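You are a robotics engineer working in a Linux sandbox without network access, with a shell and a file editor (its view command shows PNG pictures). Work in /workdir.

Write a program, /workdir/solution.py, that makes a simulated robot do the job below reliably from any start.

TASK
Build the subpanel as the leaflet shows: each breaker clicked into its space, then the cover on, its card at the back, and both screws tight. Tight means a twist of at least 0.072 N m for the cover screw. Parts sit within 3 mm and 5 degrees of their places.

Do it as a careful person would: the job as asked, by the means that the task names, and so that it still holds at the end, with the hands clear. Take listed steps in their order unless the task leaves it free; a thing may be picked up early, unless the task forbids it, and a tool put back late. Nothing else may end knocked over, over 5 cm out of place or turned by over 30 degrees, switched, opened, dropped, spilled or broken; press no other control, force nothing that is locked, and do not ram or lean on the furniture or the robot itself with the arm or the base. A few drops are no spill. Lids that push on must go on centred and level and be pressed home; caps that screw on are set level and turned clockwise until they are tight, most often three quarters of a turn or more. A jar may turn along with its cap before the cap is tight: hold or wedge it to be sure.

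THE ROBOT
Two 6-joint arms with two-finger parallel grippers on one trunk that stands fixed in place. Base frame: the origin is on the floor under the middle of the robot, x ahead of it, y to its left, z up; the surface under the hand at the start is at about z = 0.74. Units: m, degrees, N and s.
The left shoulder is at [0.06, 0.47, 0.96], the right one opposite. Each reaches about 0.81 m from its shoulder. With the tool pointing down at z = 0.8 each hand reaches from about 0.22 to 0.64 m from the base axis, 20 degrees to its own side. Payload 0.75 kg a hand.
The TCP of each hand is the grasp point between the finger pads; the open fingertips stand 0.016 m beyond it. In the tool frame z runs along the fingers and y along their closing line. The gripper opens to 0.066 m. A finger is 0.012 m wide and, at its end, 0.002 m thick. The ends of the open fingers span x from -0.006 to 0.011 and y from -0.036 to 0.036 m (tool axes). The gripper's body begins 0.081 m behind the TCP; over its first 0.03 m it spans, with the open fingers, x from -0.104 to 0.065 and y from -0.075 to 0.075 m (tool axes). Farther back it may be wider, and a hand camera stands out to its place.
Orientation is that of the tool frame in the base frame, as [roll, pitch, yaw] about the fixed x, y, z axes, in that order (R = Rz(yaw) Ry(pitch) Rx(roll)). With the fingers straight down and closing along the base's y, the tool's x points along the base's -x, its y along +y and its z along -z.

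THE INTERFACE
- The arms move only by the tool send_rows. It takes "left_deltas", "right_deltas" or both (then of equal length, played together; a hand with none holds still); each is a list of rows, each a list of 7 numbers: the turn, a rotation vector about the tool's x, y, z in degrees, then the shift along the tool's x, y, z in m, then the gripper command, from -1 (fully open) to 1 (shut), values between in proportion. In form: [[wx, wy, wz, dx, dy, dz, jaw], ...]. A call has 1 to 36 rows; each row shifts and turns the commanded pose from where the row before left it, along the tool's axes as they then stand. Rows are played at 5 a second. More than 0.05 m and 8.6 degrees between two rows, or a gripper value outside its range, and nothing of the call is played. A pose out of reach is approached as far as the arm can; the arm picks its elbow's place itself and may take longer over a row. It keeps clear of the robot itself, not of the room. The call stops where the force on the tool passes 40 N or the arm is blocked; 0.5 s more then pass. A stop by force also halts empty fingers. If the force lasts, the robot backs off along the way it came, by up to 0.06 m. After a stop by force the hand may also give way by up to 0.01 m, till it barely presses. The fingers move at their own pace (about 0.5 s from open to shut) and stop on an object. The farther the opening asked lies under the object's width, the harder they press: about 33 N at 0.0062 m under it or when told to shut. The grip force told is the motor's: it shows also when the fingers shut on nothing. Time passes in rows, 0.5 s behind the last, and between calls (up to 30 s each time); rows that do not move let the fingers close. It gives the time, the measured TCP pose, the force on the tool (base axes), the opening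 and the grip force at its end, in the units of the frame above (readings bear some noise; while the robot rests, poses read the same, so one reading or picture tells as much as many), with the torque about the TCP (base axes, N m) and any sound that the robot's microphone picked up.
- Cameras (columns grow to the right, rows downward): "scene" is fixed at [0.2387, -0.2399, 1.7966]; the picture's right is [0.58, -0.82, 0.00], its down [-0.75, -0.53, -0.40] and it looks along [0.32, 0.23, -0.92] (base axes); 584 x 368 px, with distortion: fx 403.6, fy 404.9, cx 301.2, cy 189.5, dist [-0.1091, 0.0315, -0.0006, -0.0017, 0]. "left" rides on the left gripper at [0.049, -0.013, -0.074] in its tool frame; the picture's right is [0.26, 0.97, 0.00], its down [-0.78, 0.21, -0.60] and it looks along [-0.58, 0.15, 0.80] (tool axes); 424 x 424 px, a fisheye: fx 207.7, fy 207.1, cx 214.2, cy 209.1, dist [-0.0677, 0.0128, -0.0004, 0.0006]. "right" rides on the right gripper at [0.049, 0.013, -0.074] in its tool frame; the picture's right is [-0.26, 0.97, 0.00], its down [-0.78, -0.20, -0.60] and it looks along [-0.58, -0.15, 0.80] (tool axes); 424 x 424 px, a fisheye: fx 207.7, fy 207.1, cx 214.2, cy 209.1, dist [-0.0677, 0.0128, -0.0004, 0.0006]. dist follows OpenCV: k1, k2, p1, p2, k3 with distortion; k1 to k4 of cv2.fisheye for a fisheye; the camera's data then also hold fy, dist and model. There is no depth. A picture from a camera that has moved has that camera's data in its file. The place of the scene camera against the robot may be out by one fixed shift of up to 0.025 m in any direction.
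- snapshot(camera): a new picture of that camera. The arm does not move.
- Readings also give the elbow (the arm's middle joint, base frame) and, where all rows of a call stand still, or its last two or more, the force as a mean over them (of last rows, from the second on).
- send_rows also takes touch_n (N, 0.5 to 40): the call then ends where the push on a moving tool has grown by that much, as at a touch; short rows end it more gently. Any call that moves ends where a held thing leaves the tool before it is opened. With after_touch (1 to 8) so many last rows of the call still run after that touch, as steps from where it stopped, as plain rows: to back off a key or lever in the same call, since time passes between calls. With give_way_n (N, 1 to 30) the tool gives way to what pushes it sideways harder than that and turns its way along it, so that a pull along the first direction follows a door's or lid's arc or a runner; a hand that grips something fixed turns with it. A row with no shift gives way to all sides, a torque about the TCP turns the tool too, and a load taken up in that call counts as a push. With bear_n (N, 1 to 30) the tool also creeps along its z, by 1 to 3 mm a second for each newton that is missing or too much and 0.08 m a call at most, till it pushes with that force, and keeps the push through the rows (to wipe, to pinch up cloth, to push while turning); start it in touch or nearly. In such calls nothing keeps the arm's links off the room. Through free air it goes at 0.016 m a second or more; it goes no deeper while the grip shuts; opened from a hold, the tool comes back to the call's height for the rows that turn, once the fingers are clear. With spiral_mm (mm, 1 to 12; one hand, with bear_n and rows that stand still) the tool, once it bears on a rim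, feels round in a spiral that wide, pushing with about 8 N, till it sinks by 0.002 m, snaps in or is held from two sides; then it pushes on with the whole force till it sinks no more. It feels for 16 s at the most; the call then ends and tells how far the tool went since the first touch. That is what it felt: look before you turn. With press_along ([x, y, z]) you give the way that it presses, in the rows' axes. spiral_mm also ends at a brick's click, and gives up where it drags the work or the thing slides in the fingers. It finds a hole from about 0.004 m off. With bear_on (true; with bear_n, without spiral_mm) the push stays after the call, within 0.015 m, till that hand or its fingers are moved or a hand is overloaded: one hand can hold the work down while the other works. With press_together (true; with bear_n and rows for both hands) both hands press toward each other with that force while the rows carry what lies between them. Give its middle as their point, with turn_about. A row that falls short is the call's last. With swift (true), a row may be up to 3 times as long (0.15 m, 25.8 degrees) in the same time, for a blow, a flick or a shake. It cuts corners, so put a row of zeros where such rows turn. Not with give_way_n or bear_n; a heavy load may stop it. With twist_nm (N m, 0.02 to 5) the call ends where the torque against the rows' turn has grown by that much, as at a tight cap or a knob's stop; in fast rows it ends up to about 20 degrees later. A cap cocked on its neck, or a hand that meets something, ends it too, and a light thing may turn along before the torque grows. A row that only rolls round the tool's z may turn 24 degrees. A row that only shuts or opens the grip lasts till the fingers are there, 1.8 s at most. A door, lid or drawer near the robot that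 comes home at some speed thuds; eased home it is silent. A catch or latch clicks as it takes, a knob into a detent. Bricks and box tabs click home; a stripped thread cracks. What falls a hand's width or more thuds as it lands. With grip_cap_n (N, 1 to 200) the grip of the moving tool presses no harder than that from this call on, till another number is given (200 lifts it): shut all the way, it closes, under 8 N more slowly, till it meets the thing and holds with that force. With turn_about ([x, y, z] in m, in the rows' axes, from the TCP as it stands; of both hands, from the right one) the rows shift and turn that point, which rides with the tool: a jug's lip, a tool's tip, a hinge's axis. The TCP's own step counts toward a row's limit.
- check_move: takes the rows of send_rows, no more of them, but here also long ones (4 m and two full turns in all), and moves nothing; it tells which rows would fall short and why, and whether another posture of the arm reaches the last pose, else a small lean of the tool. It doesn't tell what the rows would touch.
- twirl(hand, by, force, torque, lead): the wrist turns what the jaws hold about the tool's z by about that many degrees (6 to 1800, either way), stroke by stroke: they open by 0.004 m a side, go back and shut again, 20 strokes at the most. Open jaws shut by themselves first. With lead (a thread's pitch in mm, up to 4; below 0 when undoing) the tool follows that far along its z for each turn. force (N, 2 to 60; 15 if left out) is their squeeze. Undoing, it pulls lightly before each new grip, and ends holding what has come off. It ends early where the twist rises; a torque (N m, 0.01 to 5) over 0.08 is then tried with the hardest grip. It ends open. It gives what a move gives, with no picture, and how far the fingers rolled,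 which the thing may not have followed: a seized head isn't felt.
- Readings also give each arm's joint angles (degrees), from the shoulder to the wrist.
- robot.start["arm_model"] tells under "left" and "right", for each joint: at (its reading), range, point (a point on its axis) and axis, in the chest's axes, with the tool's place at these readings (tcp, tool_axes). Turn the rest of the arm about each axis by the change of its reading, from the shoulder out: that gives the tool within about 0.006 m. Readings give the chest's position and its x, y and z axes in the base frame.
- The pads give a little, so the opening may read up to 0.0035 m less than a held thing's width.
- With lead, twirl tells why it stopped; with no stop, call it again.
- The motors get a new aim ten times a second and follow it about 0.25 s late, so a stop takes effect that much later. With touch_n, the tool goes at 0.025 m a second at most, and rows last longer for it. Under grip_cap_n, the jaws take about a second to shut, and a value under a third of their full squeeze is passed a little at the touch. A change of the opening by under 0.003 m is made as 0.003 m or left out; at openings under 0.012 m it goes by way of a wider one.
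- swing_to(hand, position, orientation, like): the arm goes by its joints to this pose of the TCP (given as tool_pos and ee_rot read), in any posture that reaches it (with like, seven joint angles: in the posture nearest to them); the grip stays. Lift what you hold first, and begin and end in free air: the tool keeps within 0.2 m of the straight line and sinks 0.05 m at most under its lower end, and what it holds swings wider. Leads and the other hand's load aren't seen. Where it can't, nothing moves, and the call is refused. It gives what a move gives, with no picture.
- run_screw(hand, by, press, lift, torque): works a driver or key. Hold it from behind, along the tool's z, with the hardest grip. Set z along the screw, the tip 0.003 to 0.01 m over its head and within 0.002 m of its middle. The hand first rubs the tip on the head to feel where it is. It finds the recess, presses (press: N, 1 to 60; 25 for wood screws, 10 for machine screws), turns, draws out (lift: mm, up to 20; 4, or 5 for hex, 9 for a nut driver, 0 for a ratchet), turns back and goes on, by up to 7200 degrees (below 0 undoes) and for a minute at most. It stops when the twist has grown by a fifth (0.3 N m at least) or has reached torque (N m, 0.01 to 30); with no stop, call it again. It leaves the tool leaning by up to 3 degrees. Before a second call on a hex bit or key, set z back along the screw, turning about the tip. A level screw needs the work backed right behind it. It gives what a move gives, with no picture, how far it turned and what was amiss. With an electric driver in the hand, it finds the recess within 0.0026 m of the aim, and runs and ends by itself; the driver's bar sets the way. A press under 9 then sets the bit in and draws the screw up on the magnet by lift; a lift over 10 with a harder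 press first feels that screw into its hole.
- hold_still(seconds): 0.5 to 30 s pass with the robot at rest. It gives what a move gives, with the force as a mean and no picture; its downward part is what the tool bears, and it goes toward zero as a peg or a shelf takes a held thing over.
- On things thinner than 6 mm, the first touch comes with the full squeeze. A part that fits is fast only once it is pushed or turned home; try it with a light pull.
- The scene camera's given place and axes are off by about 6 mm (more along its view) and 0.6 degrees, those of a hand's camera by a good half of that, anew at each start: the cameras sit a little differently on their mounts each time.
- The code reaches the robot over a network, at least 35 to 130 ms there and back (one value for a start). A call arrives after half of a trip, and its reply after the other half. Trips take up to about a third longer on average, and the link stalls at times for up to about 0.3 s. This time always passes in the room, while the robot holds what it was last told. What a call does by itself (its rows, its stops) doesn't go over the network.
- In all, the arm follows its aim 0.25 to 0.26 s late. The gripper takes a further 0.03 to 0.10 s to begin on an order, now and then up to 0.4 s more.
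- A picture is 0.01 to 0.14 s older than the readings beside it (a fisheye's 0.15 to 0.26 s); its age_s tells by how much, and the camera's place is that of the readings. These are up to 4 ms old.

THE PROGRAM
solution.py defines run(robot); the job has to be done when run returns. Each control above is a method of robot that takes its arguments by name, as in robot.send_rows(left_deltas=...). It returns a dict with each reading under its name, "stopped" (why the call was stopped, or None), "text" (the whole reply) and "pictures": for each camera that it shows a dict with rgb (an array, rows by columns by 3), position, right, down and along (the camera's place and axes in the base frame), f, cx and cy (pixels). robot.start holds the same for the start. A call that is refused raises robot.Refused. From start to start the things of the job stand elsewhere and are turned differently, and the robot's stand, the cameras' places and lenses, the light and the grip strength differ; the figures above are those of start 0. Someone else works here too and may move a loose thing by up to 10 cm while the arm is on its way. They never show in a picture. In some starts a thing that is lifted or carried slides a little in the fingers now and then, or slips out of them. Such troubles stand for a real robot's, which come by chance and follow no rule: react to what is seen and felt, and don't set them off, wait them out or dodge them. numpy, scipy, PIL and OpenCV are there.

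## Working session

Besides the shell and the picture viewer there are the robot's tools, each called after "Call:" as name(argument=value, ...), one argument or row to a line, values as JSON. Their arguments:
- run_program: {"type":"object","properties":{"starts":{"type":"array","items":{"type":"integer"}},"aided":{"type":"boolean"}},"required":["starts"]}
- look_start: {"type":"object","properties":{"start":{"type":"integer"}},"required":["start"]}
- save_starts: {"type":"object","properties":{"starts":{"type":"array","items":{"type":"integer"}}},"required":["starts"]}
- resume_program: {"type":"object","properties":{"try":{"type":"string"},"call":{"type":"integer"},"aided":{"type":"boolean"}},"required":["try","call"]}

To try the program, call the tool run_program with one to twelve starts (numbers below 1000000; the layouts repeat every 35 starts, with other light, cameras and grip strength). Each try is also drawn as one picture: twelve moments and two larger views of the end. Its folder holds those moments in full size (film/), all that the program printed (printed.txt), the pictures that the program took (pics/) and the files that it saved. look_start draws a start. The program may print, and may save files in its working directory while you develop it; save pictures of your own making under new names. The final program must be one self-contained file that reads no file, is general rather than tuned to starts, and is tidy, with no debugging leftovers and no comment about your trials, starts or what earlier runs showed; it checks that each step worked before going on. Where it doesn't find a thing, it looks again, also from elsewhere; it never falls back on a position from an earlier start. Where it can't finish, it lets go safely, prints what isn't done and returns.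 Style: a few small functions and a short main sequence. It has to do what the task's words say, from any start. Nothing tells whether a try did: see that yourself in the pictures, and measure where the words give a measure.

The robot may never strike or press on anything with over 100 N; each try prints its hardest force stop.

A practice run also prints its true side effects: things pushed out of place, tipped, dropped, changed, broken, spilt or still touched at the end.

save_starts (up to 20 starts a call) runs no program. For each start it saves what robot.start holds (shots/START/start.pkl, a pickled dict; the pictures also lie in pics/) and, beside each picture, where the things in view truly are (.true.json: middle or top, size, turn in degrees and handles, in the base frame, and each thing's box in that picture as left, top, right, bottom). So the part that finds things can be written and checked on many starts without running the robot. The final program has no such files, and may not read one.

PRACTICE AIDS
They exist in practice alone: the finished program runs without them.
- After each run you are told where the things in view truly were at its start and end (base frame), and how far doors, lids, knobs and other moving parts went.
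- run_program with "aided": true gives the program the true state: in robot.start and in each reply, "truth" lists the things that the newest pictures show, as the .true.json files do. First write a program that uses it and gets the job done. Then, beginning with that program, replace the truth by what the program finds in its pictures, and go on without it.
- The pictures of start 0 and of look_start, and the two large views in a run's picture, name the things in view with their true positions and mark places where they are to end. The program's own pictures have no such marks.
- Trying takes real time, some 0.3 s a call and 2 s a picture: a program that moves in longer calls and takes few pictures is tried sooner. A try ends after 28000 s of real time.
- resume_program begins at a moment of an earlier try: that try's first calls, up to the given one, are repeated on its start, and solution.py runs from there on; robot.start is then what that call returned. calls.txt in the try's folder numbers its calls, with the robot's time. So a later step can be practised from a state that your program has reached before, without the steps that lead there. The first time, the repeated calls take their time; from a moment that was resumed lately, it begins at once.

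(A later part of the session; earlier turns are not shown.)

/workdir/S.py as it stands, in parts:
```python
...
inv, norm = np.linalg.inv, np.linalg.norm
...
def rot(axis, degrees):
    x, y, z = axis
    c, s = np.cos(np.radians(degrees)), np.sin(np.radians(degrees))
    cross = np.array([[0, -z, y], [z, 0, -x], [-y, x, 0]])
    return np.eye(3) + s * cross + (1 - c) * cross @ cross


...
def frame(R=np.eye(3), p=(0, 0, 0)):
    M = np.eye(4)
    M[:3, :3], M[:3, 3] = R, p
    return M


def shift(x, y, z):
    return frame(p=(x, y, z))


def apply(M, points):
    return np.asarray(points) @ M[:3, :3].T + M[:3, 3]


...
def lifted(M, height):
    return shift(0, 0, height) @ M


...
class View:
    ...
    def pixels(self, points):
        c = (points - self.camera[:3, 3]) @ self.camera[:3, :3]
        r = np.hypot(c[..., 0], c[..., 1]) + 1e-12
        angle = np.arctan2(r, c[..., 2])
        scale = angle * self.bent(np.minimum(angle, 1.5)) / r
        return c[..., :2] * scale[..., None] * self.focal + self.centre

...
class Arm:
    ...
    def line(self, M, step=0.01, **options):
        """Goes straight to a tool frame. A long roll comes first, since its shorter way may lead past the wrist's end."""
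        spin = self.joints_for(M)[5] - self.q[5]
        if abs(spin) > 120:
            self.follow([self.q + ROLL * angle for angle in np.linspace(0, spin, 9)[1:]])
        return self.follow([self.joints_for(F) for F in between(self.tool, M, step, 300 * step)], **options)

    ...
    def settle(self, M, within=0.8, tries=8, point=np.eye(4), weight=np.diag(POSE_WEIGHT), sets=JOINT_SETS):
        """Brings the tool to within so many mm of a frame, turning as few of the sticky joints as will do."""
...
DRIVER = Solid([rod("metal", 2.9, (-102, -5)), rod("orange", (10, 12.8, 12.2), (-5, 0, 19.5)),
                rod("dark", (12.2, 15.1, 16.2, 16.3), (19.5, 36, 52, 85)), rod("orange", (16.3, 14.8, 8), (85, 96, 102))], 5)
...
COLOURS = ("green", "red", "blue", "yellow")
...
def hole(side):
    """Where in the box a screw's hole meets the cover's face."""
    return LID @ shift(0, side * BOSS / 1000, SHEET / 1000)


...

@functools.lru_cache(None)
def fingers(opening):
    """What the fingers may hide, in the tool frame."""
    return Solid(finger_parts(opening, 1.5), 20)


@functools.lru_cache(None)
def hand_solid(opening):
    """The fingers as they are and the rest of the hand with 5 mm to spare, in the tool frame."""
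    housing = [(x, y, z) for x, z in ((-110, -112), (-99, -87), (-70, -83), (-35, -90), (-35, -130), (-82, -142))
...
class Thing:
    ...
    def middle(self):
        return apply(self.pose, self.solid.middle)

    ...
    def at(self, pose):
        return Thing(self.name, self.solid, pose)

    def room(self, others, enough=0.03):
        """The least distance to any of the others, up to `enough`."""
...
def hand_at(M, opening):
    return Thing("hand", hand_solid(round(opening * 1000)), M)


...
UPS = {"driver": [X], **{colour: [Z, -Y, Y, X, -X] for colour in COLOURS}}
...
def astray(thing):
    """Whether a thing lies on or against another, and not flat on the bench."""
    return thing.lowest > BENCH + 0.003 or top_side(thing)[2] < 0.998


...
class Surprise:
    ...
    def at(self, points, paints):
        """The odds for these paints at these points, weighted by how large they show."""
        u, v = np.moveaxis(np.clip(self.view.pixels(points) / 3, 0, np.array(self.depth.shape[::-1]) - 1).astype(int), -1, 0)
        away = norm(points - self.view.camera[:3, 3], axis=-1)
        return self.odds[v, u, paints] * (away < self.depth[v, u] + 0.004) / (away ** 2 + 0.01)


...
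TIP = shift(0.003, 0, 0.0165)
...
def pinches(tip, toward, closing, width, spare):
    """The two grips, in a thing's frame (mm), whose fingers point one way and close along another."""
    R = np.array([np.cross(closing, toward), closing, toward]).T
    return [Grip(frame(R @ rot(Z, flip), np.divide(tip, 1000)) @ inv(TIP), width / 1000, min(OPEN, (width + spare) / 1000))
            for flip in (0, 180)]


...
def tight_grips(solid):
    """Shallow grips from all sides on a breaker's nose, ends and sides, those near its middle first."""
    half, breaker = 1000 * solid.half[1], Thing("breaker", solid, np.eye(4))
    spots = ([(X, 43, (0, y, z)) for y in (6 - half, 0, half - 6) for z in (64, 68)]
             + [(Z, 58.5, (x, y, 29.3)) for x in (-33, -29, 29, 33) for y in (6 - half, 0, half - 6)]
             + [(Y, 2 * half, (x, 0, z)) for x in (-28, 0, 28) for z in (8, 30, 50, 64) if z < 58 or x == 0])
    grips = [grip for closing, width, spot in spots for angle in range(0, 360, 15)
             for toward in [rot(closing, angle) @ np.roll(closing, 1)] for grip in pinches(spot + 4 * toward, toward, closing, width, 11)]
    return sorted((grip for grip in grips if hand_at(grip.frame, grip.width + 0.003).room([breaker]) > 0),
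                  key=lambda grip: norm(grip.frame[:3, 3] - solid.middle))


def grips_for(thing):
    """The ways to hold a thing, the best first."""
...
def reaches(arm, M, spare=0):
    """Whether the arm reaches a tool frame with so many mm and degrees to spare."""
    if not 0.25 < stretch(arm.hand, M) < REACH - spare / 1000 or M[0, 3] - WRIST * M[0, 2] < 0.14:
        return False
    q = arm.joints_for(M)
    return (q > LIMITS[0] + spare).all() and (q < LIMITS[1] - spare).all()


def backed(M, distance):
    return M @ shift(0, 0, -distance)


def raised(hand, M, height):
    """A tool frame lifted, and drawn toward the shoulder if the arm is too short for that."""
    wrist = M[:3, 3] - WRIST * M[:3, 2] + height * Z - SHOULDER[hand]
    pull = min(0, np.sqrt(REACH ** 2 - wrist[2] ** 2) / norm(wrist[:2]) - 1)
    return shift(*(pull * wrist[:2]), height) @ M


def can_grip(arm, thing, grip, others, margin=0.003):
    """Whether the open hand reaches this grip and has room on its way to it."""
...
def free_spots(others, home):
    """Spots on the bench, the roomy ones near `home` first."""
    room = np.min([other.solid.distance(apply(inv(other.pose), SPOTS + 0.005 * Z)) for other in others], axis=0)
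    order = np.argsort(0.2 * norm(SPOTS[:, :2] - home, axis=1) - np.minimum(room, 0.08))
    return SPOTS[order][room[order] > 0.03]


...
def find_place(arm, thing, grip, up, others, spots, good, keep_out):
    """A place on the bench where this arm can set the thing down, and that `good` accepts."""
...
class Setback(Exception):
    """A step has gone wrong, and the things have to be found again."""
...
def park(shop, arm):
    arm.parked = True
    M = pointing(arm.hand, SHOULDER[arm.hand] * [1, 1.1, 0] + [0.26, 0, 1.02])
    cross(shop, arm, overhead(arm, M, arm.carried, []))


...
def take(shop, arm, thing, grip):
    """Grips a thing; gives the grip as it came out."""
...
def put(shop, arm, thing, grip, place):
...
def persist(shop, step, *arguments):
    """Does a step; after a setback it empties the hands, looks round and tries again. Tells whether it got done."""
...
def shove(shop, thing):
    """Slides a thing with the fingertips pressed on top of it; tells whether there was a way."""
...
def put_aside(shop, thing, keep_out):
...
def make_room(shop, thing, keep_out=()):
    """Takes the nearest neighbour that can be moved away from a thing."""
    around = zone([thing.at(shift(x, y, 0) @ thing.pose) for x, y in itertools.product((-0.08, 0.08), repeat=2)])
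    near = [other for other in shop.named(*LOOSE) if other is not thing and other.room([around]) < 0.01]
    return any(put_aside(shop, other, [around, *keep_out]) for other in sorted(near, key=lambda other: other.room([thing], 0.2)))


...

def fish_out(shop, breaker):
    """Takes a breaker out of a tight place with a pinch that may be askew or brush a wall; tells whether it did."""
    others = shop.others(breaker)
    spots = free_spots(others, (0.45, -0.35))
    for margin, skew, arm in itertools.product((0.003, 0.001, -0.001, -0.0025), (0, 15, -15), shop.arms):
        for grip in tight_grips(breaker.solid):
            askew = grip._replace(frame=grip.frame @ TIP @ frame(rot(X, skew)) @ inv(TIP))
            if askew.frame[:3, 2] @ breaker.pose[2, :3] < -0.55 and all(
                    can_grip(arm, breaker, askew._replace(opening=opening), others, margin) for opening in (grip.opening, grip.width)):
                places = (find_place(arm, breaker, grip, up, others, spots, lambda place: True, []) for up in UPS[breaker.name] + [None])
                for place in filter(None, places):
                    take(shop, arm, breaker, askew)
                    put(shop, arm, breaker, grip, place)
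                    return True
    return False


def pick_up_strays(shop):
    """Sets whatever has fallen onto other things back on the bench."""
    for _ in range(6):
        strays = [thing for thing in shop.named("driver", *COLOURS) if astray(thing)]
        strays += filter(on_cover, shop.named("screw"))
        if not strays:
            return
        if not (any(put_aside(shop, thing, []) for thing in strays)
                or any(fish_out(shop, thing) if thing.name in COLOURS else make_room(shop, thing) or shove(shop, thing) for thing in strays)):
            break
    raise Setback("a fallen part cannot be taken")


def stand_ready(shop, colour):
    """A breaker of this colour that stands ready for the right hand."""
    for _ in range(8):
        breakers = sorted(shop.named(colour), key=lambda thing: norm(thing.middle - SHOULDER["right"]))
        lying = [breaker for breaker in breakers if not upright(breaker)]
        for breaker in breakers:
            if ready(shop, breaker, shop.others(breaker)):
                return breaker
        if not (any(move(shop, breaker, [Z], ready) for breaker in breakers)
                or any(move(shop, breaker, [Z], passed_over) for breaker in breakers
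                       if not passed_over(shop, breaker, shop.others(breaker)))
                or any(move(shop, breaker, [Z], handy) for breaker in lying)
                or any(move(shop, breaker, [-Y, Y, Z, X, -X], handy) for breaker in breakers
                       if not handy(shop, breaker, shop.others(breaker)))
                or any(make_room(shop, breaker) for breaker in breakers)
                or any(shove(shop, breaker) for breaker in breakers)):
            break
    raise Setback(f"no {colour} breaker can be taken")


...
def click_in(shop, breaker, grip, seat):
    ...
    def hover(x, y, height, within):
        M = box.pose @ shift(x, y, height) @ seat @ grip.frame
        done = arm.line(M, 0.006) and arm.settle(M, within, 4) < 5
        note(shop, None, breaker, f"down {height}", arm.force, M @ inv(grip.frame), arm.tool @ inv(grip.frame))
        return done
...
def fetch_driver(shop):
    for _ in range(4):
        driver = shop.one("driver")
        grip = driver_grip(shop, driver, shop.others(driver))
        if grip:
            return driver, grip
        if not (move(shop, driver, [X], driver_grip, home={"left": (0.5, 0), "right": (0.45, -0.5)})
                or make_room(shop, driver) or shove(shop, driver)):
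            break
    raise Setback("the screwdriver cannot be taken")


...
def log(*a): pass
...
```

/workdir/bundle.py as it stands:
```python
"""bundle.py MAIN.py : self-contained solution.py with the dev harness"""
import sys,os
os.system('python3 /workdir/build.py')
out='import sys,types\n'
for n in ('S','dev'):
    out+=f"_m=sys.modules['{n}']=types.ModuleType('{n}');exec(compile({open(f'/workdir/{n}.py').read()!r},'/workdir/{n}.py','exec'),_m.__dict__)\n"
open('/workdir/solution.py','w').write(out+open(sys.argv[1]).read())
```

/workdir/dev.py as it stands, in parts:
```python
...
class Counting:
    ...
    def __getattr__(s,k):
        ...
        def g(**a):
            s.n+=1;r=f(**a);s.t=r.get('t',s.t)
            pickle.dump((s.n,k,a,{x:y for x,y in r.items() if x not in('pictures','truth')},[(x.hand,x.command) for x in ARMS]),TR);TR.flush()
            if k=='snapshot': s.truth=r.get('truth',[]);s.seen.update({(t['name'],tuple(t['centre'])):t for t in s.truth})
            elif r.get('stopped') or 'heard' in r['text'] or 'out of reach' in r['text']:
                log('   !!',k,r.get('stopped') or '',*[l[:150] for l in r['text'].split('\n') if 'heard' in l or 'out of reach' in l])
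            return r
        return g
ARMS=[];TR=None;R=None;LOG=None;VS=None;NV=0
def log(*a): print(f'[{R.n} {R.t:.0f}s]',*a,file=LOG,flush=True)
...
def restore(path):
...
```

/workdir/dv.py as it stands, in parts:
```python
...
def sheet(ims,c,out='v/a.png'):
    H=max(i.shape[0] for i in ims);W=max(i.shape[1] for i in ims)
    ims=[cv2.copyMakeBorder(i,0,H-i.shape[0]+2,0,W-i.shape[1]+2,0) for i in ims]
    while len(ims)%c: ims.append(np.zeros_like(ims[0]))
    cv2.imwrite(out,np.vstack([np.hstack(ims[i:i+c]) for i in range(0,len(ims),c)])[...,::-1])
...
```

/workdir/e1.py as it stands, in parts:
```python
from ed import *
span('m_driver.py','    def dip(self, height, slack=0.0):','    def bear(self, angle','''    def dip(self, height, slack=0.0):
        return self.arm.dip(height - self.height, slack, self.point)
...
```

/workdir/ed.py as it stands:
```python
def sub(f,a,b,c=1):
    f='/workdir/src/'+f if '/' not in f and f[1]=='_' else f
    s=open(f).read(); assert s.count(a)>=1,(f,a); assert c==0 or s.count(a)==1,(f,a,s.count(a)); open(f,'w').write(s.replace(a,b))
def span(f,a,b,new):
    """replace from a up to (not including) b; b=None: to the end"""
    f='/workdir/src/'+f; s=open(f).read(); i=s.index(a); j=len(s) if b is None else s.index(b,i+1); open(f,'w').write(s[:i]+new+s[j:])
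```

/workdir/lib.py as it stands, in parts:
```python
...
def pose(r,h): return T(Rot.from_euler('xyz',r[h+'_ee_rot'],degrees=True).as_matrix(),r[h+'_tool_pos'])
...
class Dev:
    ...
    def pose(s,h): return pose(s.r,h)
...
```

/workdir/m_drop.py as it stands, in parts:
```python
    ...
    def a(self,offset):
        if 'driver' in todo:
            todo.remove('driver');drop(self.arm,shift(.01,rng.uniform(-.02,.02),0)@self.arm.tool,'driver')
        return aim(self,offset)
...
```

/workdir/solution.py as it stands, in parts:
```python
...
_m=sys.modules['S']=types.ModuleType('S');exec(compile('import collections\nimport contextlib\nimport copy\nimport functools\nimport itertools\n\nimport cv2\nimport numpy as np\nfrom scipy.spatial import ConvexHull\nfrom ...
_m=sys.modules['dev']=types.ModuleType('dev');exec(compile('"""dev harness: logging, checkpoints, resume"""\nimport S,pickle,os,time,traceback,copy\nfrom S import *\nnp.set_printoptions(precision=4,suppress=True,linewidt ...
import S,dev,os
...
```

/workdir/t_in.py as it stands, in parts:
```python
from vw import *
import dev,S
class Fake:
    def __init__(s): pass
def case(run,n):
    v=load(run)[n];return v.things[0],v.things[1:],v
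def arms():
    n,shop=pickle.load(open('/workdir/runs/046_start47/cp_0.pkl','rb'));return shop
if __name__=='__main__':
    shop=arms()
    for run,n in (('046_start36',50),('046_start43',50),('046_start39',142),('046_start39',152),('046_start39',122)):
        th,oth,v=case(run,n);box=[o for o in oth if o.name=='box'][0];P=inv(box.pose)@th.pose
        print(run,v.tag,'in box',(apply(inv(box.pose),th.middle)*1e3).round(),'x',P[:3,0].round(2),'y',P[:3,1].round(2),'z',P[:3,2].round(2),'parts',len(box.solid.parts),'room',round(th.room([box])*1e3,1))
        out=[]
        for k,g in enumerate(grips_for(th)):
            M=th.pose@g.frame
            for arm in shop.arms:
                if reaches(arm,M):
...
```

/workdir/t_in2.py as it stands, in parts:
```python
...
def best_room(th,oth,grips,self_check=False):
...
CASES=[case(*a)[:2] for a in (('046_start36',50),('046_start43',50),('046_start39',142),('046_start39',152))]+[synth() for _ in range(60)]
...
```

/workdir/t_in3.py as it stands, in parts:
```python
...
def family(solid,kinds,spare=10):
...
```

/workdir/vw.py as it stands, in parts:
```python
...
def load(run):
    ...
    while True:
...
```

```bash
cd /workdir && export OMP_NUM_THREADS=1 && ls runs/046_start46/survey*.pkl | wc -l; cat > t_f.py <<'EOF'
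import warnings;warnings.simplefilter('ignore')
from t_in import *
shop=arms()
W,m,e,truth,things,kit=pickle.load(open('runs/046_start46/survey6.pkl','rb'))
d=[t for t in things if t.name=='driver'][0];box=[t for t in things if t.name=='box'][0];oth=[t for t in things if t is not d]
print([(t.name,t.middle.round(3)) for t in things]);print(d.pose.round(3),[(t['centre'],t['tilt'],t.get('turn')) for t in truth if 'driver' in t['name']][:1])
print('handle in box',apply(inv(box.pose)@d.pose,[[0,0,.1],[0,0,0],[0,0,-.1]]).round(3),d.room([box]),astray(d))
out=[]
for k,g in enumerate(grips_for(d)):
    M=d.pose@g.frame
    for arm in shop.arms:
        if reaches(arm,M):
            ways=[M,backed(M,.035),raised(arm.hand,M,.04),raised(arm.hand,backed(M,.035),.04)]
            r=[round(float(1e3*hand_at(F,g.opening).room(oth,.01)),1) for F in ways];out.append((min(r),r,k,arm.hand,g.width,M[:3,2].round(2)))
for o in sorted(out,key=lambda o:-o[0])[:4]: print('   ',*o)
EOF
python3 t_f.py
```

```text
26
[('box', array([ 0.321, -0.168,  0.789])), ('leaflet', array([ 0.82 , -0.157,  0.874])), ('driver', array([ 0.427, -0.023,  0.756])), ('stand', array([0.042, 0.   , 0.78 ])), ('holder', array([ 0.597, -0.382,  0.75 ]))]
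[[-0.    -0.997  0.081  0.427]
 [ 0.005 -0.081 -0.997 -0.023]
 [ 1.    -0.     0.005  0.756]
 [ 0.     0.     0.     1.   ]] [([0.281, -0.571, 0.755], 0, None)]
handle in box [[0.112 0.048 0.016]
 [0.101 0.148 0.015]
 [0.09  0.247 0.014]] 0.009339218099756741 False
    0.1 [1.9, 10.0, 0.1, 10.0] 24 right 0.032 [-0.35  0.31 -0.88]
    0.1 [1.9, 10.0, 0.1, 10.0] 25 right 0.032 [-0.35  0.31 -0.88]
    -0.8 [-0.6, 10.0, -0.8, 10.0] 21 right 0.032 [-0.34 -0.03 -0.94]
    -1.5 [-1.5, 8.4, -1.0, 10.0] 28 right 0.032 [-0.31  0.62 -0.72]
```

```bash
cd /workdir && export OMP_NUM_THREADS=1 && cat > e2.py <<'EOF'
from ed import *
span('g_plan.py','@functools.lru_cache(None)\ndef tight_grips','    spots = ([(X, 43','''@functools.lru_cache(None)
def tight_grips(solid):
    """Shallow grips from all sides on the driver's handle or on a breaker's nose, ends and sides."""
    if solid is DRIVER:
        return [grip for z, width in ((60, 32), (40, 30), (82, 32), (10, 25)) for roll in (0, 20, -20, 35, -35)
                for tilt in (0, 25, -25) for toward in [rot(Z, roll) @ rot(Y, tilt) @ -X]
                for grip in pinches(z * Z + 4 * toward, toward, rot(Z, roll) @ Y, width, 10)]
    half, breaker = 1000 * solid.half[1], Thing("breaker", solid, np.eye(4))
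''')
span('i_arrange.py','def fish_out','def pick_up_strays','''def fish_out(shop, thing):
    """Takes a thing out of a tight place with a pinch that may be askew or brush a wall; tells whether it did."""
    others = shop.others(thing)
    spots = free_spots(others, (0.45, -0.35))
    for margin, skew, arm, grip in itertools.product(
            (0.003, 0.001, -0.001, -0.0025, -0.004), (0, 15, -15), shop.arms, tight_grips(thing.solid)):
        askew = grip._replace(frame=grip.frame @ TIP @ frame(rot(X, skew)) @ inv(TIP))
        if askew.frame[:3, 2] @ thing.pose[2, :3] < -0.55 and all(
                can_grip(arm, thing, askew._replace(opening=opening), others, margin) for opening in (grip.opening, grip.width - 0.01)):
            places = (find_place(arm, thing, grip, up, others, spots, lambda place: True, []) for up in UPS[thing.name] + [None])
            for place in filter(None, places):
                take(shop, arm, thing, askew)
                put(shop, arm, thing, grip, place)
                return True
    return False


''')
sub('i_arrange.py','''        if not (any(put_aside(shop, thing, []) for thing in strays)
                or any(fish_out(shop, thing) if thing.name in COLOURS else make_room(shop, thing) or shove(shop, thing) for thing in strays)):
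''','''        if not (any(put_aside(shop, thing, []) for thing in strays)
                or any(fish_out(shop, thing) for thing in strays if thing.name != "screw")
                or any(make_room(shop, thing) or shove(shop, thing) for thing in strays)):
''')
sub('i_arrange.py','''                or any(shove(shop, breaker) for breaker in breakers)):''','''                or any(fish_out(shop, breaker) or shove(shop, breaker) for breaker in breakers)):''')
sub('m_driver.py','or make_room(shop, driver) or shove(shop, driver)):','or make_room(shop, driver) or fish_out(shop, driver) or shove(shop, driver)):')
sub('j_breakers.py','arm.settle(M, within, 4) < 5','(arm.settle(M, within, 4) < 3 or arm.settle(M, within, 4) < 5)')
EOF
python3 e2.py && python3 build.py && cat > t_in4.py <<'EOF'
from t_in2 import *
import S
S.log=lambda *a:None
W,m,e,truth,things,kit=pickle.load(open('runs/046_start46/survey6.pkl','rb'))
d=[t for t in things if t.name=='driver'][0];oth=[t for t in things if t is not d];d.solid=DRIVER
C=CASES[:4]+[(d.at(shift(x,y,0)@d.pose),oth) for x in (0,-.005,-.009) for y in (0,-.08)]
for th,oth in C:
    t=time.time();got=[]
    shop.things=[th]+oth;S.take=lambda s,a,b,g:got.append((a.hand,g.width,(b.pose@g.frame)[:3,2].round(2),round(1e3*hand_at(b.pose@g.frame,g.opening).room(oth,.01),1)));S.put=lambda s,a,b,g,p:got.append((p.middle.round(2),p.pose[2,:3].round(1)))
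    print(S.fish_out(shop,th),*got,round(time.time()-t,1))
EOF
python3 t_in4.py
```

```text
True ('right', 0.043, array([ 0.03,  0.44, -0.9 ]), np.float64(4.6)) (array([ 0.5 , -0.3 ,  0.75]), array([ 0., -1.,  0.])) 0.3
True ('right', 0.0585, array([-0.13, -0.19, -0.97]), np.float64(0.6)) (array([ 0.36, -0.36,  0.75]), array([0., 1., 0.])) 0.8
True ('right', np.float64(0.025), array([-0.43,  0.71, -0.55]), np.float64(-0.5)) (array([ 0.44, -0.36,  0.78]), array([-1.,  0.,  0.])) 0.9
False 1.4
True ('right', 0.032, array([-0.34,  0.39, -0.85]), np.float64(5.0)) (array([ 0.48, -0.36,  0.76]), array([1., 0., 0.])) 0.1
True ('right', 0.032, array([-0.34,  0.39, -0.85]), np.float64(4.9)) (array([ 0.48, -0.36,  0.76]), array([1., 0., 0.])) 0.0
True ('right', 0.032, array([-0.34, -0.03, -0.94]), np.float64(-1.7)) (array([ 0.48, -0.36,  0.76]), array([1., 0., 0.])) 0.7
True ('right', 0.032, array([-0.34,  0.39, -0.85]), np.float64(2.4)) (array([ 0.48, -0.36,  0.76]), array([1., 0., 0.])) 0.3
True ('right', 0.032, array([-0.34,  0.39, -0.85]), np.float64(-3.6)) (array([ 0.48, -0.36,  0.76]), array([1., 0., 0.])) 0.9
True ('right', 0.032, array([-0.57, -0.05, -0.82]), np.float64(1.9)) (array([ 0.48, -0.36,  0.76]), array([1., 0., 0.])) 0.5
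```

```bash
cd /workdir && export OMP_NUM_THREADS=1 && cat > t_f.py <<'EOF'
from t_in2 import *
th,oth=CASES[3];arm=shop.right;out=[]
for skew in (0,15,-15):
  for grip in tight_grips(th.solid):
    askew = grip._replace(frame=grip.frame @ TIP @ frame(rot(X, skew)) @ inv(TIP));M=th.pose@askew.frame
    if M[2,2]<-.55:
        ways=[M,backed(M,.035),raised(arm.hand,M,.04),raised(arm.hand,backed(M,.035),.04)]
        r=[round(float(1e3*hand_at(F,o).room(oth,.01)),1) for o in (grip.opening,grip.width-.01) for F in ways];out.append((min(r),r,skew,reaches(arm,M),grip.width,M[:3,2].round(2)))
for o in sorted(out,key=lambda o:-o[0])[:12:2]: print(*o)
EOF
python3 t_f.py
```

```text
-3.9 [-3.6, 2.4, -3.9, 6.4, -2.9, 2.6, -2.9, 8.1] 15 False 0.0585 [-0.69 -0.22 -0.69]
-4.8 [-4.4, 2.1, -0.2, 10.0, -4.8, 2.3, 1.5, 10.0] 15 False 0.0585 [-0.69 -0.22 -0.69]
-5.6 [-5.6, 2.2, -1.3, 10.0, -2.8, 2.4, -3.3, 10.0] 15 False 0.0585 [-0.69 -0.22 -0.69]
-5.7 [-5.7, -1.2, 4.1, 10.0, -5.0, -1.1, 4.2, 10.0] 15 True 0.043 [-0.21  0.69 -0.69]
-5.8 [-5.8, -1.1, 6.2, 10.0, -5.5, -1.4, 7.1, 10.0] 15 True 0.043 [-0.23  0.26 -0.94]
-5.8 [-5.8, -1.1, 6.2, 10.0, -5.5, -1.4, 7.1, 10.0] -15 True 0.043 [-0.23  0.26 -0.94]
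```

```bash
cd /workdir && export OMP_NUM_THREADS=1 && sed -i 's/M\[2,2\]<-.55/M[2,2]<-.45/' t_f.py && python3 t_f.py | head -4; cat >> t_f.py <<'EOF'
from t_in3 import family
r,g=best_room(th,oth,family(th.solid,('nose',)));print(r,(g.frame@TIP).round(3),(th.pose@g.frame)[:3,2])
M=th.pose@g.frame;print([round(float(1e3*hand_at(F,g.opening).room(oth,.01)),1) for F in [M,backed(M,.035),raised(arm.hand,M,.04),raised(arm.hand,backed(M,.035),.04)]])
EOF
python3 t_f.py | tail -6
```

```text
-0.3 [0.2, 6.6, 2.0, 10.0, -0.3, 7.2, 2.7, 10.0] 15 False 0.0585 [-0.84 -0.22 -0.49]
-1.1 [-1.1, 3.1, -0.4, 10.0, -0.5, 4.6, -0.9, 10.0] 0 False 0.0585 [-0.86  0.04 -0.51]
-1.2 [-0.6, 2.2, -1.2, 9.2, -0.8, 2.9, -1.1, 10.0] 15 True 0.043 [-0.21  0.85 -0.49]
-2.6 [-2.6, -0.8, -2.2, 10.0, -1.4, 0.9, -1.6, 10.0] 0 True 0.043 [ 0.05  0.86 -0.5 ]
-2.7 [-0.6, 2.8, -2.7, 10.0, -1.2, 3.4, -2.7, 10.0] 15 False 0.0585 [-0.84 -0.22 -0.49]
-0.0025826272512947702 [[ 0.    -1.     0.     0.   ]
 [-0.866 -0.    -0.5    0.004]
 [ 0.5    0.    -0.866  0.065]
 [ 0.     0.     0.     1.   ]] [ 0.0543  0.8619 -0.5042]
[-2.6, -0.8, 1.3, 10.0]
```

```bash
cd /workdir && export OMP_NUM_THREADS=1 && sed -i 's/thing.pose\[2, :3\] < -0.55 and all/thing.pose[2, :3] < -0.45 and all/' src/i_arrange.py && python3 - <<'EOF'
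from ed import *
sub('/workdir/dev.py','s.n+=1;r=f(**a)','s.n+=1\n            if s.n>CAP: raise RuntimeError("call cap")\n            r=f(**a)')
sub('/workdir/dev.py','ARMS=[];TR=None','CAP=2300;ARMS=[];TR=None')
EOF
grep -n "CHECKPOINT 7" runs/046_start{47,54,55}/log.txt; cat > m_res.py <<'EOF'
import S,dev,os
from dev import *
@guarded
def run(robot):
    shop=restore('046_start54/cp_7')
    tap=S.tap_in;todo=[0,1]
    def t(arm,M):
        if todo and todo.pop(0):
            arm.grip(.02);arm.line(lifted(arm.tool,.02));arm.grip(0);log('FORCED DROP screw');raise Setback('forced')
        return tap(arm,M)
    def t2(arm,M):
        if todo and todo.pop(0):
            arm.line(shift(.006,0,0)@arm.tool);arm.grip(.02);arm.line(lifted(arm.tool,.02));arm.grip(0);log('FORCED DROP screw');raise Setback('forced')
        return tap(arm,M)
    S.tap_in=t2
    print(persist(shop,screw_cover))
    for a in shop.arms: park(shop,a)
EOF
python3 bundle.py m_res.py && python3 -m pyflakes S.py 2>/dev/null | head
```

```text
runs/046_start47/log.txt:243:[586 1008s] CHECKPOINT 7
runs/046_start54/log.txt:230:[538 980s] CHECKPOINT 7
runs/046_start55/log.txt:258:[708 1321s] CHECKPOINT 7
```

Call:
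resume_program(
  try="046_start54",
  call=538,
  aided=true,
)

```text
start 54: the program ran to its end; ended at 3558 s after 1270 calls; force stops 0; side effects: none; picture: runs/047_start54/film.png
truly, at the start (base frame, m): panel cover middle [0.613, 0.196, 0.756], turned -65.0 degrees; double breaker middle [0.662, -0.371, 0.765], turned 144.0 degrees; single breaker middle [0.349, -0.021, 0.752], turned -89.0 degrees; single breaker middle [0.46, -0.342, 0.752], turned -92.0 degrees; single breaker middle [0.384, 0.082, 0.752], turned 115.0 degrees; single breaker middle [0.492, -0.416, 0.782], turned -90.0 degrees; single breaker middle [0.386, 0.217, 0.752], turned 179.0 degrees; single breaker middle [0.479, -0.529, 0.752], turned -151.0 degrees; panel screwdriver middle [0.435, -0.147, 0.755], turned -89.0 degrees; subpanel box middle [0.57, -0.15, 0.777], turned -90.0 degrees
truly, at the end (base frame, m): panel cover middle [0.312, -0.172, 0.821], turned -94.0 degrees; double breaker middle [0.317, -0.096, 0.794], turned -94.0 degrees; single breaker middle [0.309, -0.21, 0.794], turned -94.0 degrees; single breaker middle [0.312, -0.159, 0.794], turned -94.0 degrees; single breaker middle [0.311, -0.185, 0.794], turned -94.0 degrees; single breaker middle [0.314, -0.134, 0.794], turned -94.0 degrees; single breaker middle [0.307, -0.235, 0.794], turned -94.0 degrees; single breaker middle [0.306, -0.261, 0.794], turned -94.0 degrees; cover screw middle [0.304, -0.294, 0.809], turned 111.0 degrees; cover screw middle [0.323, -0.065, 0.819], turned -115.0 degrees; panel screwdriver middle [0.277, -0.577, 0.755], turned 136.0 degrees; cover screw holder middle [0.611, -0.498, 0.749], turned -121.0 degrees; subpanel box middle [0.312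, -0.172, 0.777], turned -94.0 degrees
False
calls 1270 t 3558 cpu 211
```

```bash
cd /workdir && cut -c1-175 runs/047_start54/log.txt | grep -v "confirm box" | head -120
```

```text
[4 996s] pushed [ 10.403   12.8214 -10.1962   1.718   -0.5074   0.8359] [-1.4 18.9  2.1]
[17 1032s] inspect screw 0.6263 [ 0.2 -0.3 -0.  -0.   0.   3.5] v1 truth cover screw [ 1.3  1.5 -0. ] tilt 0
[17 1032s] inspect screw 0.6263 [ 0.2 -0.3 -0.  -0.   0.   3.5] v2 truth cover screw [ 1.3  1.5 -0. ] tilt 0
[17 1032s] inspect screw 0.6263 [ 0.2 -0.3 -0.  -0.   0.   3.5] v3 truth cover screw [ 1.3  1.5 -0. ] tilt 0
[25 1048s] pinched screw 0.0079  v4 truth cover screw [ 1.   1.1 -0. ] tilt 3
[26 1050s] taken screw 0.0079 [ -0.6   0.  -18.   -0.5   0.5   0.4]
[26 1050s] facing (-0.002, np.float64(-10.1959260884962), 240) [30.255  33.6136 95.73    7.3256 93.053  13.0579]
[35 1064s] hover [ 0.5862  0.2405  3.4002 -0.0689 -0.3449 -0.0533] [ 4.   2.6 -3. ]
[36 1066s]   tap 0.002 [ 0.0278  0.5685 -1.8725  0.1482 -0.0016 -0.0373] [ 0.7 -0.3  6.5]
[38 1070s]   tap 0.004 [ 0.3181 -1.221  -5.8863  0.2265  0.3038  0.4188] [0.8 3.  1.5]
[39 1072s]   tap 0.006 [-0.0685 -0.4165 -6.0755 -0.0805 -0.0489 -0.2479] [ 6.3  1.5 -3.6]
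[40 1073s]   tap 0.008 [ 0.4431 -0.2163 -8.5709  0.1532 -0.1104 -0.0606] [-3.6 -3.7  2. ]
[41 1074s]   tap 0.01 [  0.7516  -0.0158 -10.8671   0.076   -0.1264  -0.0984] [-5.3 -4.5  1.8]
[44 1078s] entered screw   v7 truth cover screw [ 0.6 -0.3 -2.6] tilt 0
[56 1106s] twirl [-0.5  0.2 -0.8] 0.0079 300 [ 0.2  0.  -1.8] 0.06 
[67 1137s] twirl [-0.6  0.  -1. ] 0.0079 299 [-0.4 -0.6 -1.8] 0.04 
[79 1167s] twirl [ 0.2 -0.4  0.1] 0.0079 300 [ 0.3 -0.3 -0.5] 0.02 
[87 1192s] twirl [-0.5 -0.3 -0.4] 0.0079 299 [ 0.3 -0.3 -1.2] 0.0 
[97 1221s] twirl [-0.4  0.3  0.5] 0.0079 299 [-0.4 -0.2  1. ] 0.03 
[105 1247s] twirl [-0.4 -0.1 -0.2] 0.0079 300 [ 0.4 -0.1 -0.9] -0.0 
[113 1274s] twirl [-0.   0.2  0.1] 0.0077 300 [ 0.5  0.  -0.3] -0.02 
[122 1302s]    !! send_rows stopped in row 29 (right hand): the held thing left the tool; the commanded pose is now the measured one
[122 1302s] twirl [ 0.3 -0.4 -0.1] 0.0 235 [-4.7  3.2 -0.9] -0.02 : the held thing left the tool
[135 1332s]    !! send_rows stopped in row 30 (right hand): the held thing left the tool; the commanded pose is now the measured one
[135 1332s] twirl [0.2 0.4 1.2] 0.0 244 [-4.3  4.  -0.5] -0.04 : the held thing left the tool
[141 1344s] run down screw 2575.2076  v18 truth cover screw [ 1.4 -0.3  0.5] tilt 0
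[141 1344s] CHECKPOINT in-1
[154 1379s] inspect screw 0.5732 [-0.9 -0.8  0.  -0.  -0.   1.5] v19 truth cover screw [ 0.5  1.8 -0.5] tilt 82
[154 1379s] inspect screw 0.5732 [-0.9 -0.8  0.  -0.  -0.   1.5] v20 truth cover screw [ 0.5  1.8 -0.5] tilt 82
[154 1379s] inspect screw 0.5732 [-0.9 -0.8  0.  -0.  -0.   1.5] v21 truth cover screw [ 0.5  1.8 -0.5] tilt 82
[163 1397s] pinched screw 0.0079  v22 truth cover screw [ 0.9  1.6 -0.5] tilt 82
[164 1399s] taken screw 0.0079 [  0.1  -1.5 -16.6  -0.4  -0.2  -0. ]
[180 1438s] inspect screw 0.6828 [ 2.7 -1.9  0.   0.  -0.  -4.4] v23 truth cover screw [ 0.7  1.2 -0.5] tilt 82
[180 1438s] inspect screw 0.6828 [ 2.7 -1.9  0.   0.  -0.  -4.4] v24 truth cover screw [ 0.7  1.2 -0.5] tilt 82
[180 1438s] inspect screw 0.6828 [ 2.7 -1.9  0.   0.  -0.  -4.4] v25 truth cover screw [ 0.7  1.2 -0.5] tilt 82
[189 1461s] inspect screw 0.6474 [ 0.2 -0.1  0.   0.  -0.  -2.6] v26 truth cover screw [ 0.7  0.8 -0.5] tilt 82
[189 1461s] inspect screw 0.6474 [ 0.2 -0.1  0.   0.  -0.  -2.6] v27 truth cover screw [ 0.7  0.8 -0.5] tilt 82
[189 1461s] inspect screw 0.6474 [ 0.2 -0.1  0.   0.  -0.  -2.6] v28 truth cover screw [ 0.7  0.8 -0.5] tilt 82
[196 1475s] pinched screw 0.0079  v29 truth cover screw [ 1.   1.2 -0.5] tilt 82
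[197 1477s] taken screw 0.0079 [  0.3   0.3 -16.1   0.1   0.2  -0.1]
[197 1477s] facing (-0.002, np.float64(20.60590749071217), 155) [42.237  45.8653 71.7612 39.06   82.0579 58.8999]
[207 1494s] FORCED DROP screw
[207 1494s] SETBACK forced
[298 1679s] inspect screw 0.0168 [ 0.7  2.6  0.   0.  -0.  -7.1] v32 truth cover screw holder [  9.8  15.1 -11. ] tilt 0
[298 1679s] inspect screw 0.0168 [ 0.7  2.6  0.   0.  -0.  -7.1] v33 truth cover screw holder [  9.8  15.1 -11. ] tilt 0
[298 1679s] inspect screw 0.0168 [ 0.7  2.6  0.   0.  -0.  -7.1] v34 truth cover screw holder [  9.8  15.1 -11. ] tilt 0
[308 1702s] inspect screw 0.0235 [ 0.2  3.3 -0.  -0.  -0.  -7.2] v35 truth cover screw holder [ -9.7 -20.2 -11. ] tilt 0
[308 1702s] inspect screw 0.0235 [ 0.2  3.3 -0.  -0.  -0.  -7.2] v36 truth cover screw holder [ -9.7 -20.2 -11. ] tilt 0
[308 1702s] inspect screw 0.0235 [ 0.2  3.3 -0.  -0.  -0.  -7.2] v37 truth cover screw holder [ -9.7 -20.2 -11. ] tilt 0
[317 1722s] on cover screw 0.2727  v38 truth cover screw [-11.8   3.8   8.1] tilt 0
[317 1722s] on cover screw 0.2727  v39 truth cover screw [-11.8   3.8   8.1] tilt 0
[317 1722s] on cover screw 0.2727  v40 truth cover screw [-11.8   3.8   8.1] tilt 0
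[317 1722s] surveyed ('box', array([ 0.312, -0.172,  0.788])) ('leaflet', array([ 0.856, -0.21 ,  0.875])) ('driver', array([ 0.277, -0.576,  0.753])) ('stand', array([0.042, 
[334 1751s] twirl [-0.9  1.   0. ] 0.0 None [ 2.5 -2.  -4.7] -0.04 
[345 1766s] twirl [ 0.2  0.  -0.3] 0.0 None [0.4 0.9 1.1] 0.01 
[352 1774s] twirl [ 0.6  0.4 -1. ] 0.0 None [ 0.5  0.4 -0.9] 0.06 
[359 1783s] twirl [ 0.1  0.4 -0.4] 0.0 None [-0.2  0.   0. ] 0.03 
[364 1790s] run down screw 0  v46 truth cover screw [  2.2 -13.4  11.2] tilt 82
[364 1790s] SETBACK no screw can be taken
[453 1977s] inspect screw 0.0128 [ 4.2  3.   0.  -0.   0.   7.8] v47 truth cover screw holder [-13.7 -19.9 -11. ] tilt 0
[453 1977s] inspect screw 0.0128 [ 4.2  3.   0.  -0.   0.   7.8] v48 truth cover screw holder [-13.7 -19.9 -11. ] tilt 0
[453 1977s] inspect screw 0.0128 [ 4.2  3.   0.  -0.   0.   7.8] v49 truth cover screw holder [-13.7 -19.9 -11. ] tilt 0
[462 1997s] inspect screw 0.0177 [ 4.1  2.4 -0.   0.   0.   4.1] v50 truth cover screw holder [  6.4  15.4 -11. ] tilt 0
[462 1997s] inspect screw 0.0177 [ 4.1  2.4 -0.   0.   0.   4.1] v51 truth cover screw holder [  6.4  15.4 -11. ] tilt 0
[462 1997s] inspect screw 0.0177 [ 4.1  2.4 -0.   0.   0.   4.1] v52 truth cover screw holder [  6.4  15.4 -11. ] tilt 0
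[471 2016s] on cover screw 0.2095  v53 truth cover screw [ 41.9 -35.7  -0.7] tilt 82
[471 2016s] on cover screw 0.2095  v54 truth cover screw [ 41.9 -35.7  -0.7] tilt 82
[471 2016s] on cover screw 0.2095  v55 truth cover screw [ 41.9 -35.7  -0.7] tilt 82
[471 2016s] surveyed ('box', array([ 0.311, -0.173,  0.788])) ('leaflet', array([ 0.855, -0.208,  0.875])) ('driver', array([ 0.279, -0.578,  0.753])) ('stand', array([0.042, 
[480 2036s] twirl [-0.4 -0.3  1. ] 0.0 None [ 0.8 -1.1  1.4] -0.01 
[487 2045s] twirl [-0.5 -0.2 -0.9] 0.0 None [-0.6 -0.3 -1.1] -0.0 
[493 2053s] twirl [-0.2 -0.4  0.3] 0.0 None [-0.2 -0.6  0.1] -0.01 
[501 2063s] twirl [ 0.1 -0.  -0.8] 0.0 None [-0.4 -0.8 -1.7] -0.0 
[506 2070s] run down screw 0  v61 truth cover screw [  2.1 -13.4  11.2] tilt 82
[506 2070s] SETBACK no screw can be taken
[595 2250s] inspect screw 0.0 [-10.7  -9.3  -0.    0.   -0.   -8. ] v62 truth cover screw [63.2 48.  65.5] tilt 0
[595 2250s] inspect screw 0.0 [-10.7  -9.3  -0.    0.   -0.   -8. ] v63 truth cover screw [63.2 48.  65.5] tilt 0
[595 2250s] inspect screw 0.0 [-10.7  -9.3  -0.    0.   -0.   -8. ] v64 truth cover screw [63.2 48.  65.5] tilt 0
[604 2267s] inspect screw 0.2967 [  1.3  22.1  -0.   -0.   -0.  127.9] v65 truth panel screwdriver [ 20.6 108.3  11.5] tilt 0
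[604 2267s] inspect screw 0.2967 [  1.3  22.1  -0.   -0.   -0.  127.9] v66 truth panel screwdriver [ 20.6 108.3  11.5] tilt 0
[604 2267s] inspect screw 0.2967 [  1.3  22.1  -0.   -0.   -0.  127.9] v67 truth panel screwdriver [ 20.6 108.3  11.5] tilt 0
[614 2292s] inspect screw 0.0243 [5.3 3.5 0.  0.  0.  7.7] v68 truth cover screw holder [  6.2  14.1 -11. ] tilt 0
[614 2292s] inspect screw 0.0243 [5.3 3.5 0.  0.  0.  7.7] v69 truth cover screw holder [  6.2  14.1 -11. ] tilt 0
[614 2292s] inspect screw 0.0243 [5.3 3.5 0.  0.  0.  7.7] v70 truth cover screw holder [  6.2  14.1 -11. ] tilt 0
[623 2314s] inspect screw 0.0162 [2.7 1.4 0.  0.  0.  6.1] v71 truth cover screw holder [-13.  -17.3 -11. ] tilt 0
[623 2314s] inspect screw 0.0162 [2.7 1.4 0.  0.  0.  6.1] v72 truth cover screw holder [-13.  -17.3 -11. ] tilt 0
[623 2314s] inspect screw 0.0162 [2.7 1.4 0.  0.  0.  6.1] v73 truth cover screw holder [-13.  -17.3 -11. ] tilt 0
[633 2337s] on cover screw 0.2848  v74 truth cover screw [ 41.6 -33.9  -0.8] tilt 82
[633 2337s] on cover screw 0.2848  v75 truth cover screw [ 41.6 -33.9  -0.8] tilt 82
[633 2337s] on cover screw 0.2848  v76 truth cover screw [ 41.6 -33.9  -0.8] tilt 82
[633 2337s] surveyed ('box', array([ 0.312, -0.172,  0.788])) ('leaflet', array([ 0.855, -0.211,  0.877])) ('driver', array([ 0.278, -0.578,  0.752])) ('stand', array([0.042, 
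[647 2361s] twirl [0.2 0.5 0.6] 0.0 None [-0.2 -0.5  0.5] 0.03 
[653 2370s] twirl [-0.3 -0.5 -0.4] 0.0 None [-0.4 -0.4 -1.5] 0.0 
[660 2380s] twirl [ 0.  -0.3  1.3] 0.0 None [ 0.  -0.4  1.1] -0.01 
[670 2392s] twirl [-0.3 -0.4  0.8] 0.0 None [-0.3 -0.3  1.1] -0.01 
[675 2399s] run down screw 0  v82 truth cover screw [  2.2 -13.6  11.1] tilt 82
[675 2399s] SETBACK no screw can be taken
[764 2586s] inspect screw 0.0249 [ 3.1  4.5 -0.  -0.   0.  -5.5] v83 truth cover screw holder [-13.1 -21.5 -11. ] tilt 0
[764 2586s] inspect screw 0.0249 [ 3.1  4.5 -0.  -0.   0.  -5.5] v84 truth cover screw holder [-13.1 -21.5 -11. ] tilt 0
[764 2586s] inspect screw 0.0249 [ 3.1  4.5 -0.  -0.   0.  -5.5] v85 truth cover screw holder [-13.1 -21.5 -11. ] tilt 0
[773 2606s] inspect screw 0.0355 [ 2.5  3.9  0.  -0.   0.   4.2] v86 truth cover screw holder [  7.5  13.7 -11. ] tilt 0
[773 2606s] inspect screw 0.0355 [ 2.5  3.9  0.  -0.   0.   4.2] v87 truth cover screw holder [  7.5  13.7 -11. ] tilt 0
[773 2606s] inspect screw 0.0355 [ 2.5  3.9  0.  -0.   0.   4.2] v88 truth cover screw holder [  7.5  13.7 -11. ] tilt 0
[782 2625s] on cover screw 0.2183  v89 truth cover screw [ 41.8 -34.9  -0.4] tilt 82
[782 2625s] on cover screw 0.2183  v90 truth cover screw [ 41.8 -34.9  -0.4] tilt 82
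[782 2625s] on cover screw 0.2183  v91 truth cover screw [ 41.8 -34.9  -0.4] tilt 82
[782 2625s] surveyed ('box', array([ 0.312, -0.173,  0.788])) ('leaflet', array([ 0.852, -0.211,  0.878])) ('driver', array([ 0.279, -0.579,  0.752])) ('stand', array([0.042, 
[792 2646s] twirl [-0.2 -0.  -0.1] 0.0 None [-0.4 -0.3  0.3] 0.03 
[798 2654s] twirl [-0.5 -0.5  0.8] 0.0 None [-0.9 -1.  -1.8] 0.02 
[805 2663s] twirl [-0.3  0.1 -1.1] 0.0 None [-0.2  0.1 -1.2] 0.05 
[813 2673s] twirl [-0.4 -0.1  0.6] 0.0 None [-0.  -0.1  1. ] -0.04 
[818 2680s] run down screw 0  v97 truth cover screw [  2.1 -13.5  11.2] tilt 82
[818 2680s] SETBACK no screw can be taken
[907 2864s] inspect screw 0.0292 [ 4.8  3.4  0.  -0.   0.  -3.5] v98 truth cover screw holder [  6.7  14.2 -11. ] tilt 0
[907 2864s] inspect screw 0.0292 [ 4.8  3.4  0.  -0.   0.  -3.5] v99 truth cover screw holder [  6.7  14.2 -11. ] tilt 0
[907 2864s] inspect screw 0.0292 [ 4.8  3.4  0.  -0.   0.  -3.5] v100 truth cover screw holder [  6.7  14.2 -11. ] tilt 0
[916 2884s] inspect screw 0.0282 [ 1.7  1.9  0.   0.  -0.  -6.1] v101 truth cover screw holder [-12.  -17.9 -11. ] tilt 0
[916 2884s] inspect screw 0.0282 [ 1.7  1.9  0.   0.  -0.  -6.1] v102 truth cover screw holder [-12.  -17.9 -11. ] tilt 0
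[916 2884s] inspect screw 0.0282 [ 1.7  1.9  0.   0.  -0.  -6.1] v103 truth cover screw holder [-12.  -17.9 -11. ] tilt 0
[925 2904s] on cover screw 0.2853  v104 truth cover screw [ 41.2 -35.   -0.7] tilt 82
```

```bash
cd /workdir && export OMP_NUM_THREADS=1 && cat > t_f.py <<'EOF'
from vw import *
V=load('047_start54');ims=[];ims2=[]
for n in (38,39,40,53,54,55):
    v=V[n];box=[t for t in v.things if t.name=='box'][0];spot=(box.pose@hole(1))[:3,3]
    h=50;sc=2;u=np.clip(np.round(v.pixels(spot)).astype(int),h,423-h);cut=lambda a:cv2.resize(a[u[1]-h:u[1]+h,u[0]-h:u[0]+h],None,fx=sc,fy=sc,interpolation=cv2.INTER_CUBIC)
    ims.append(cut((255*(v.rgb/255.)**.7).astype(np.uint8)));ims2.append(cut(np.uint8(255*v.specks)[...,None].repeat(3,2)))
sheet(ims+ims2,6)
EOF
rm -f v/a.png; python3 t_f.py
```

```text
(no output)
```

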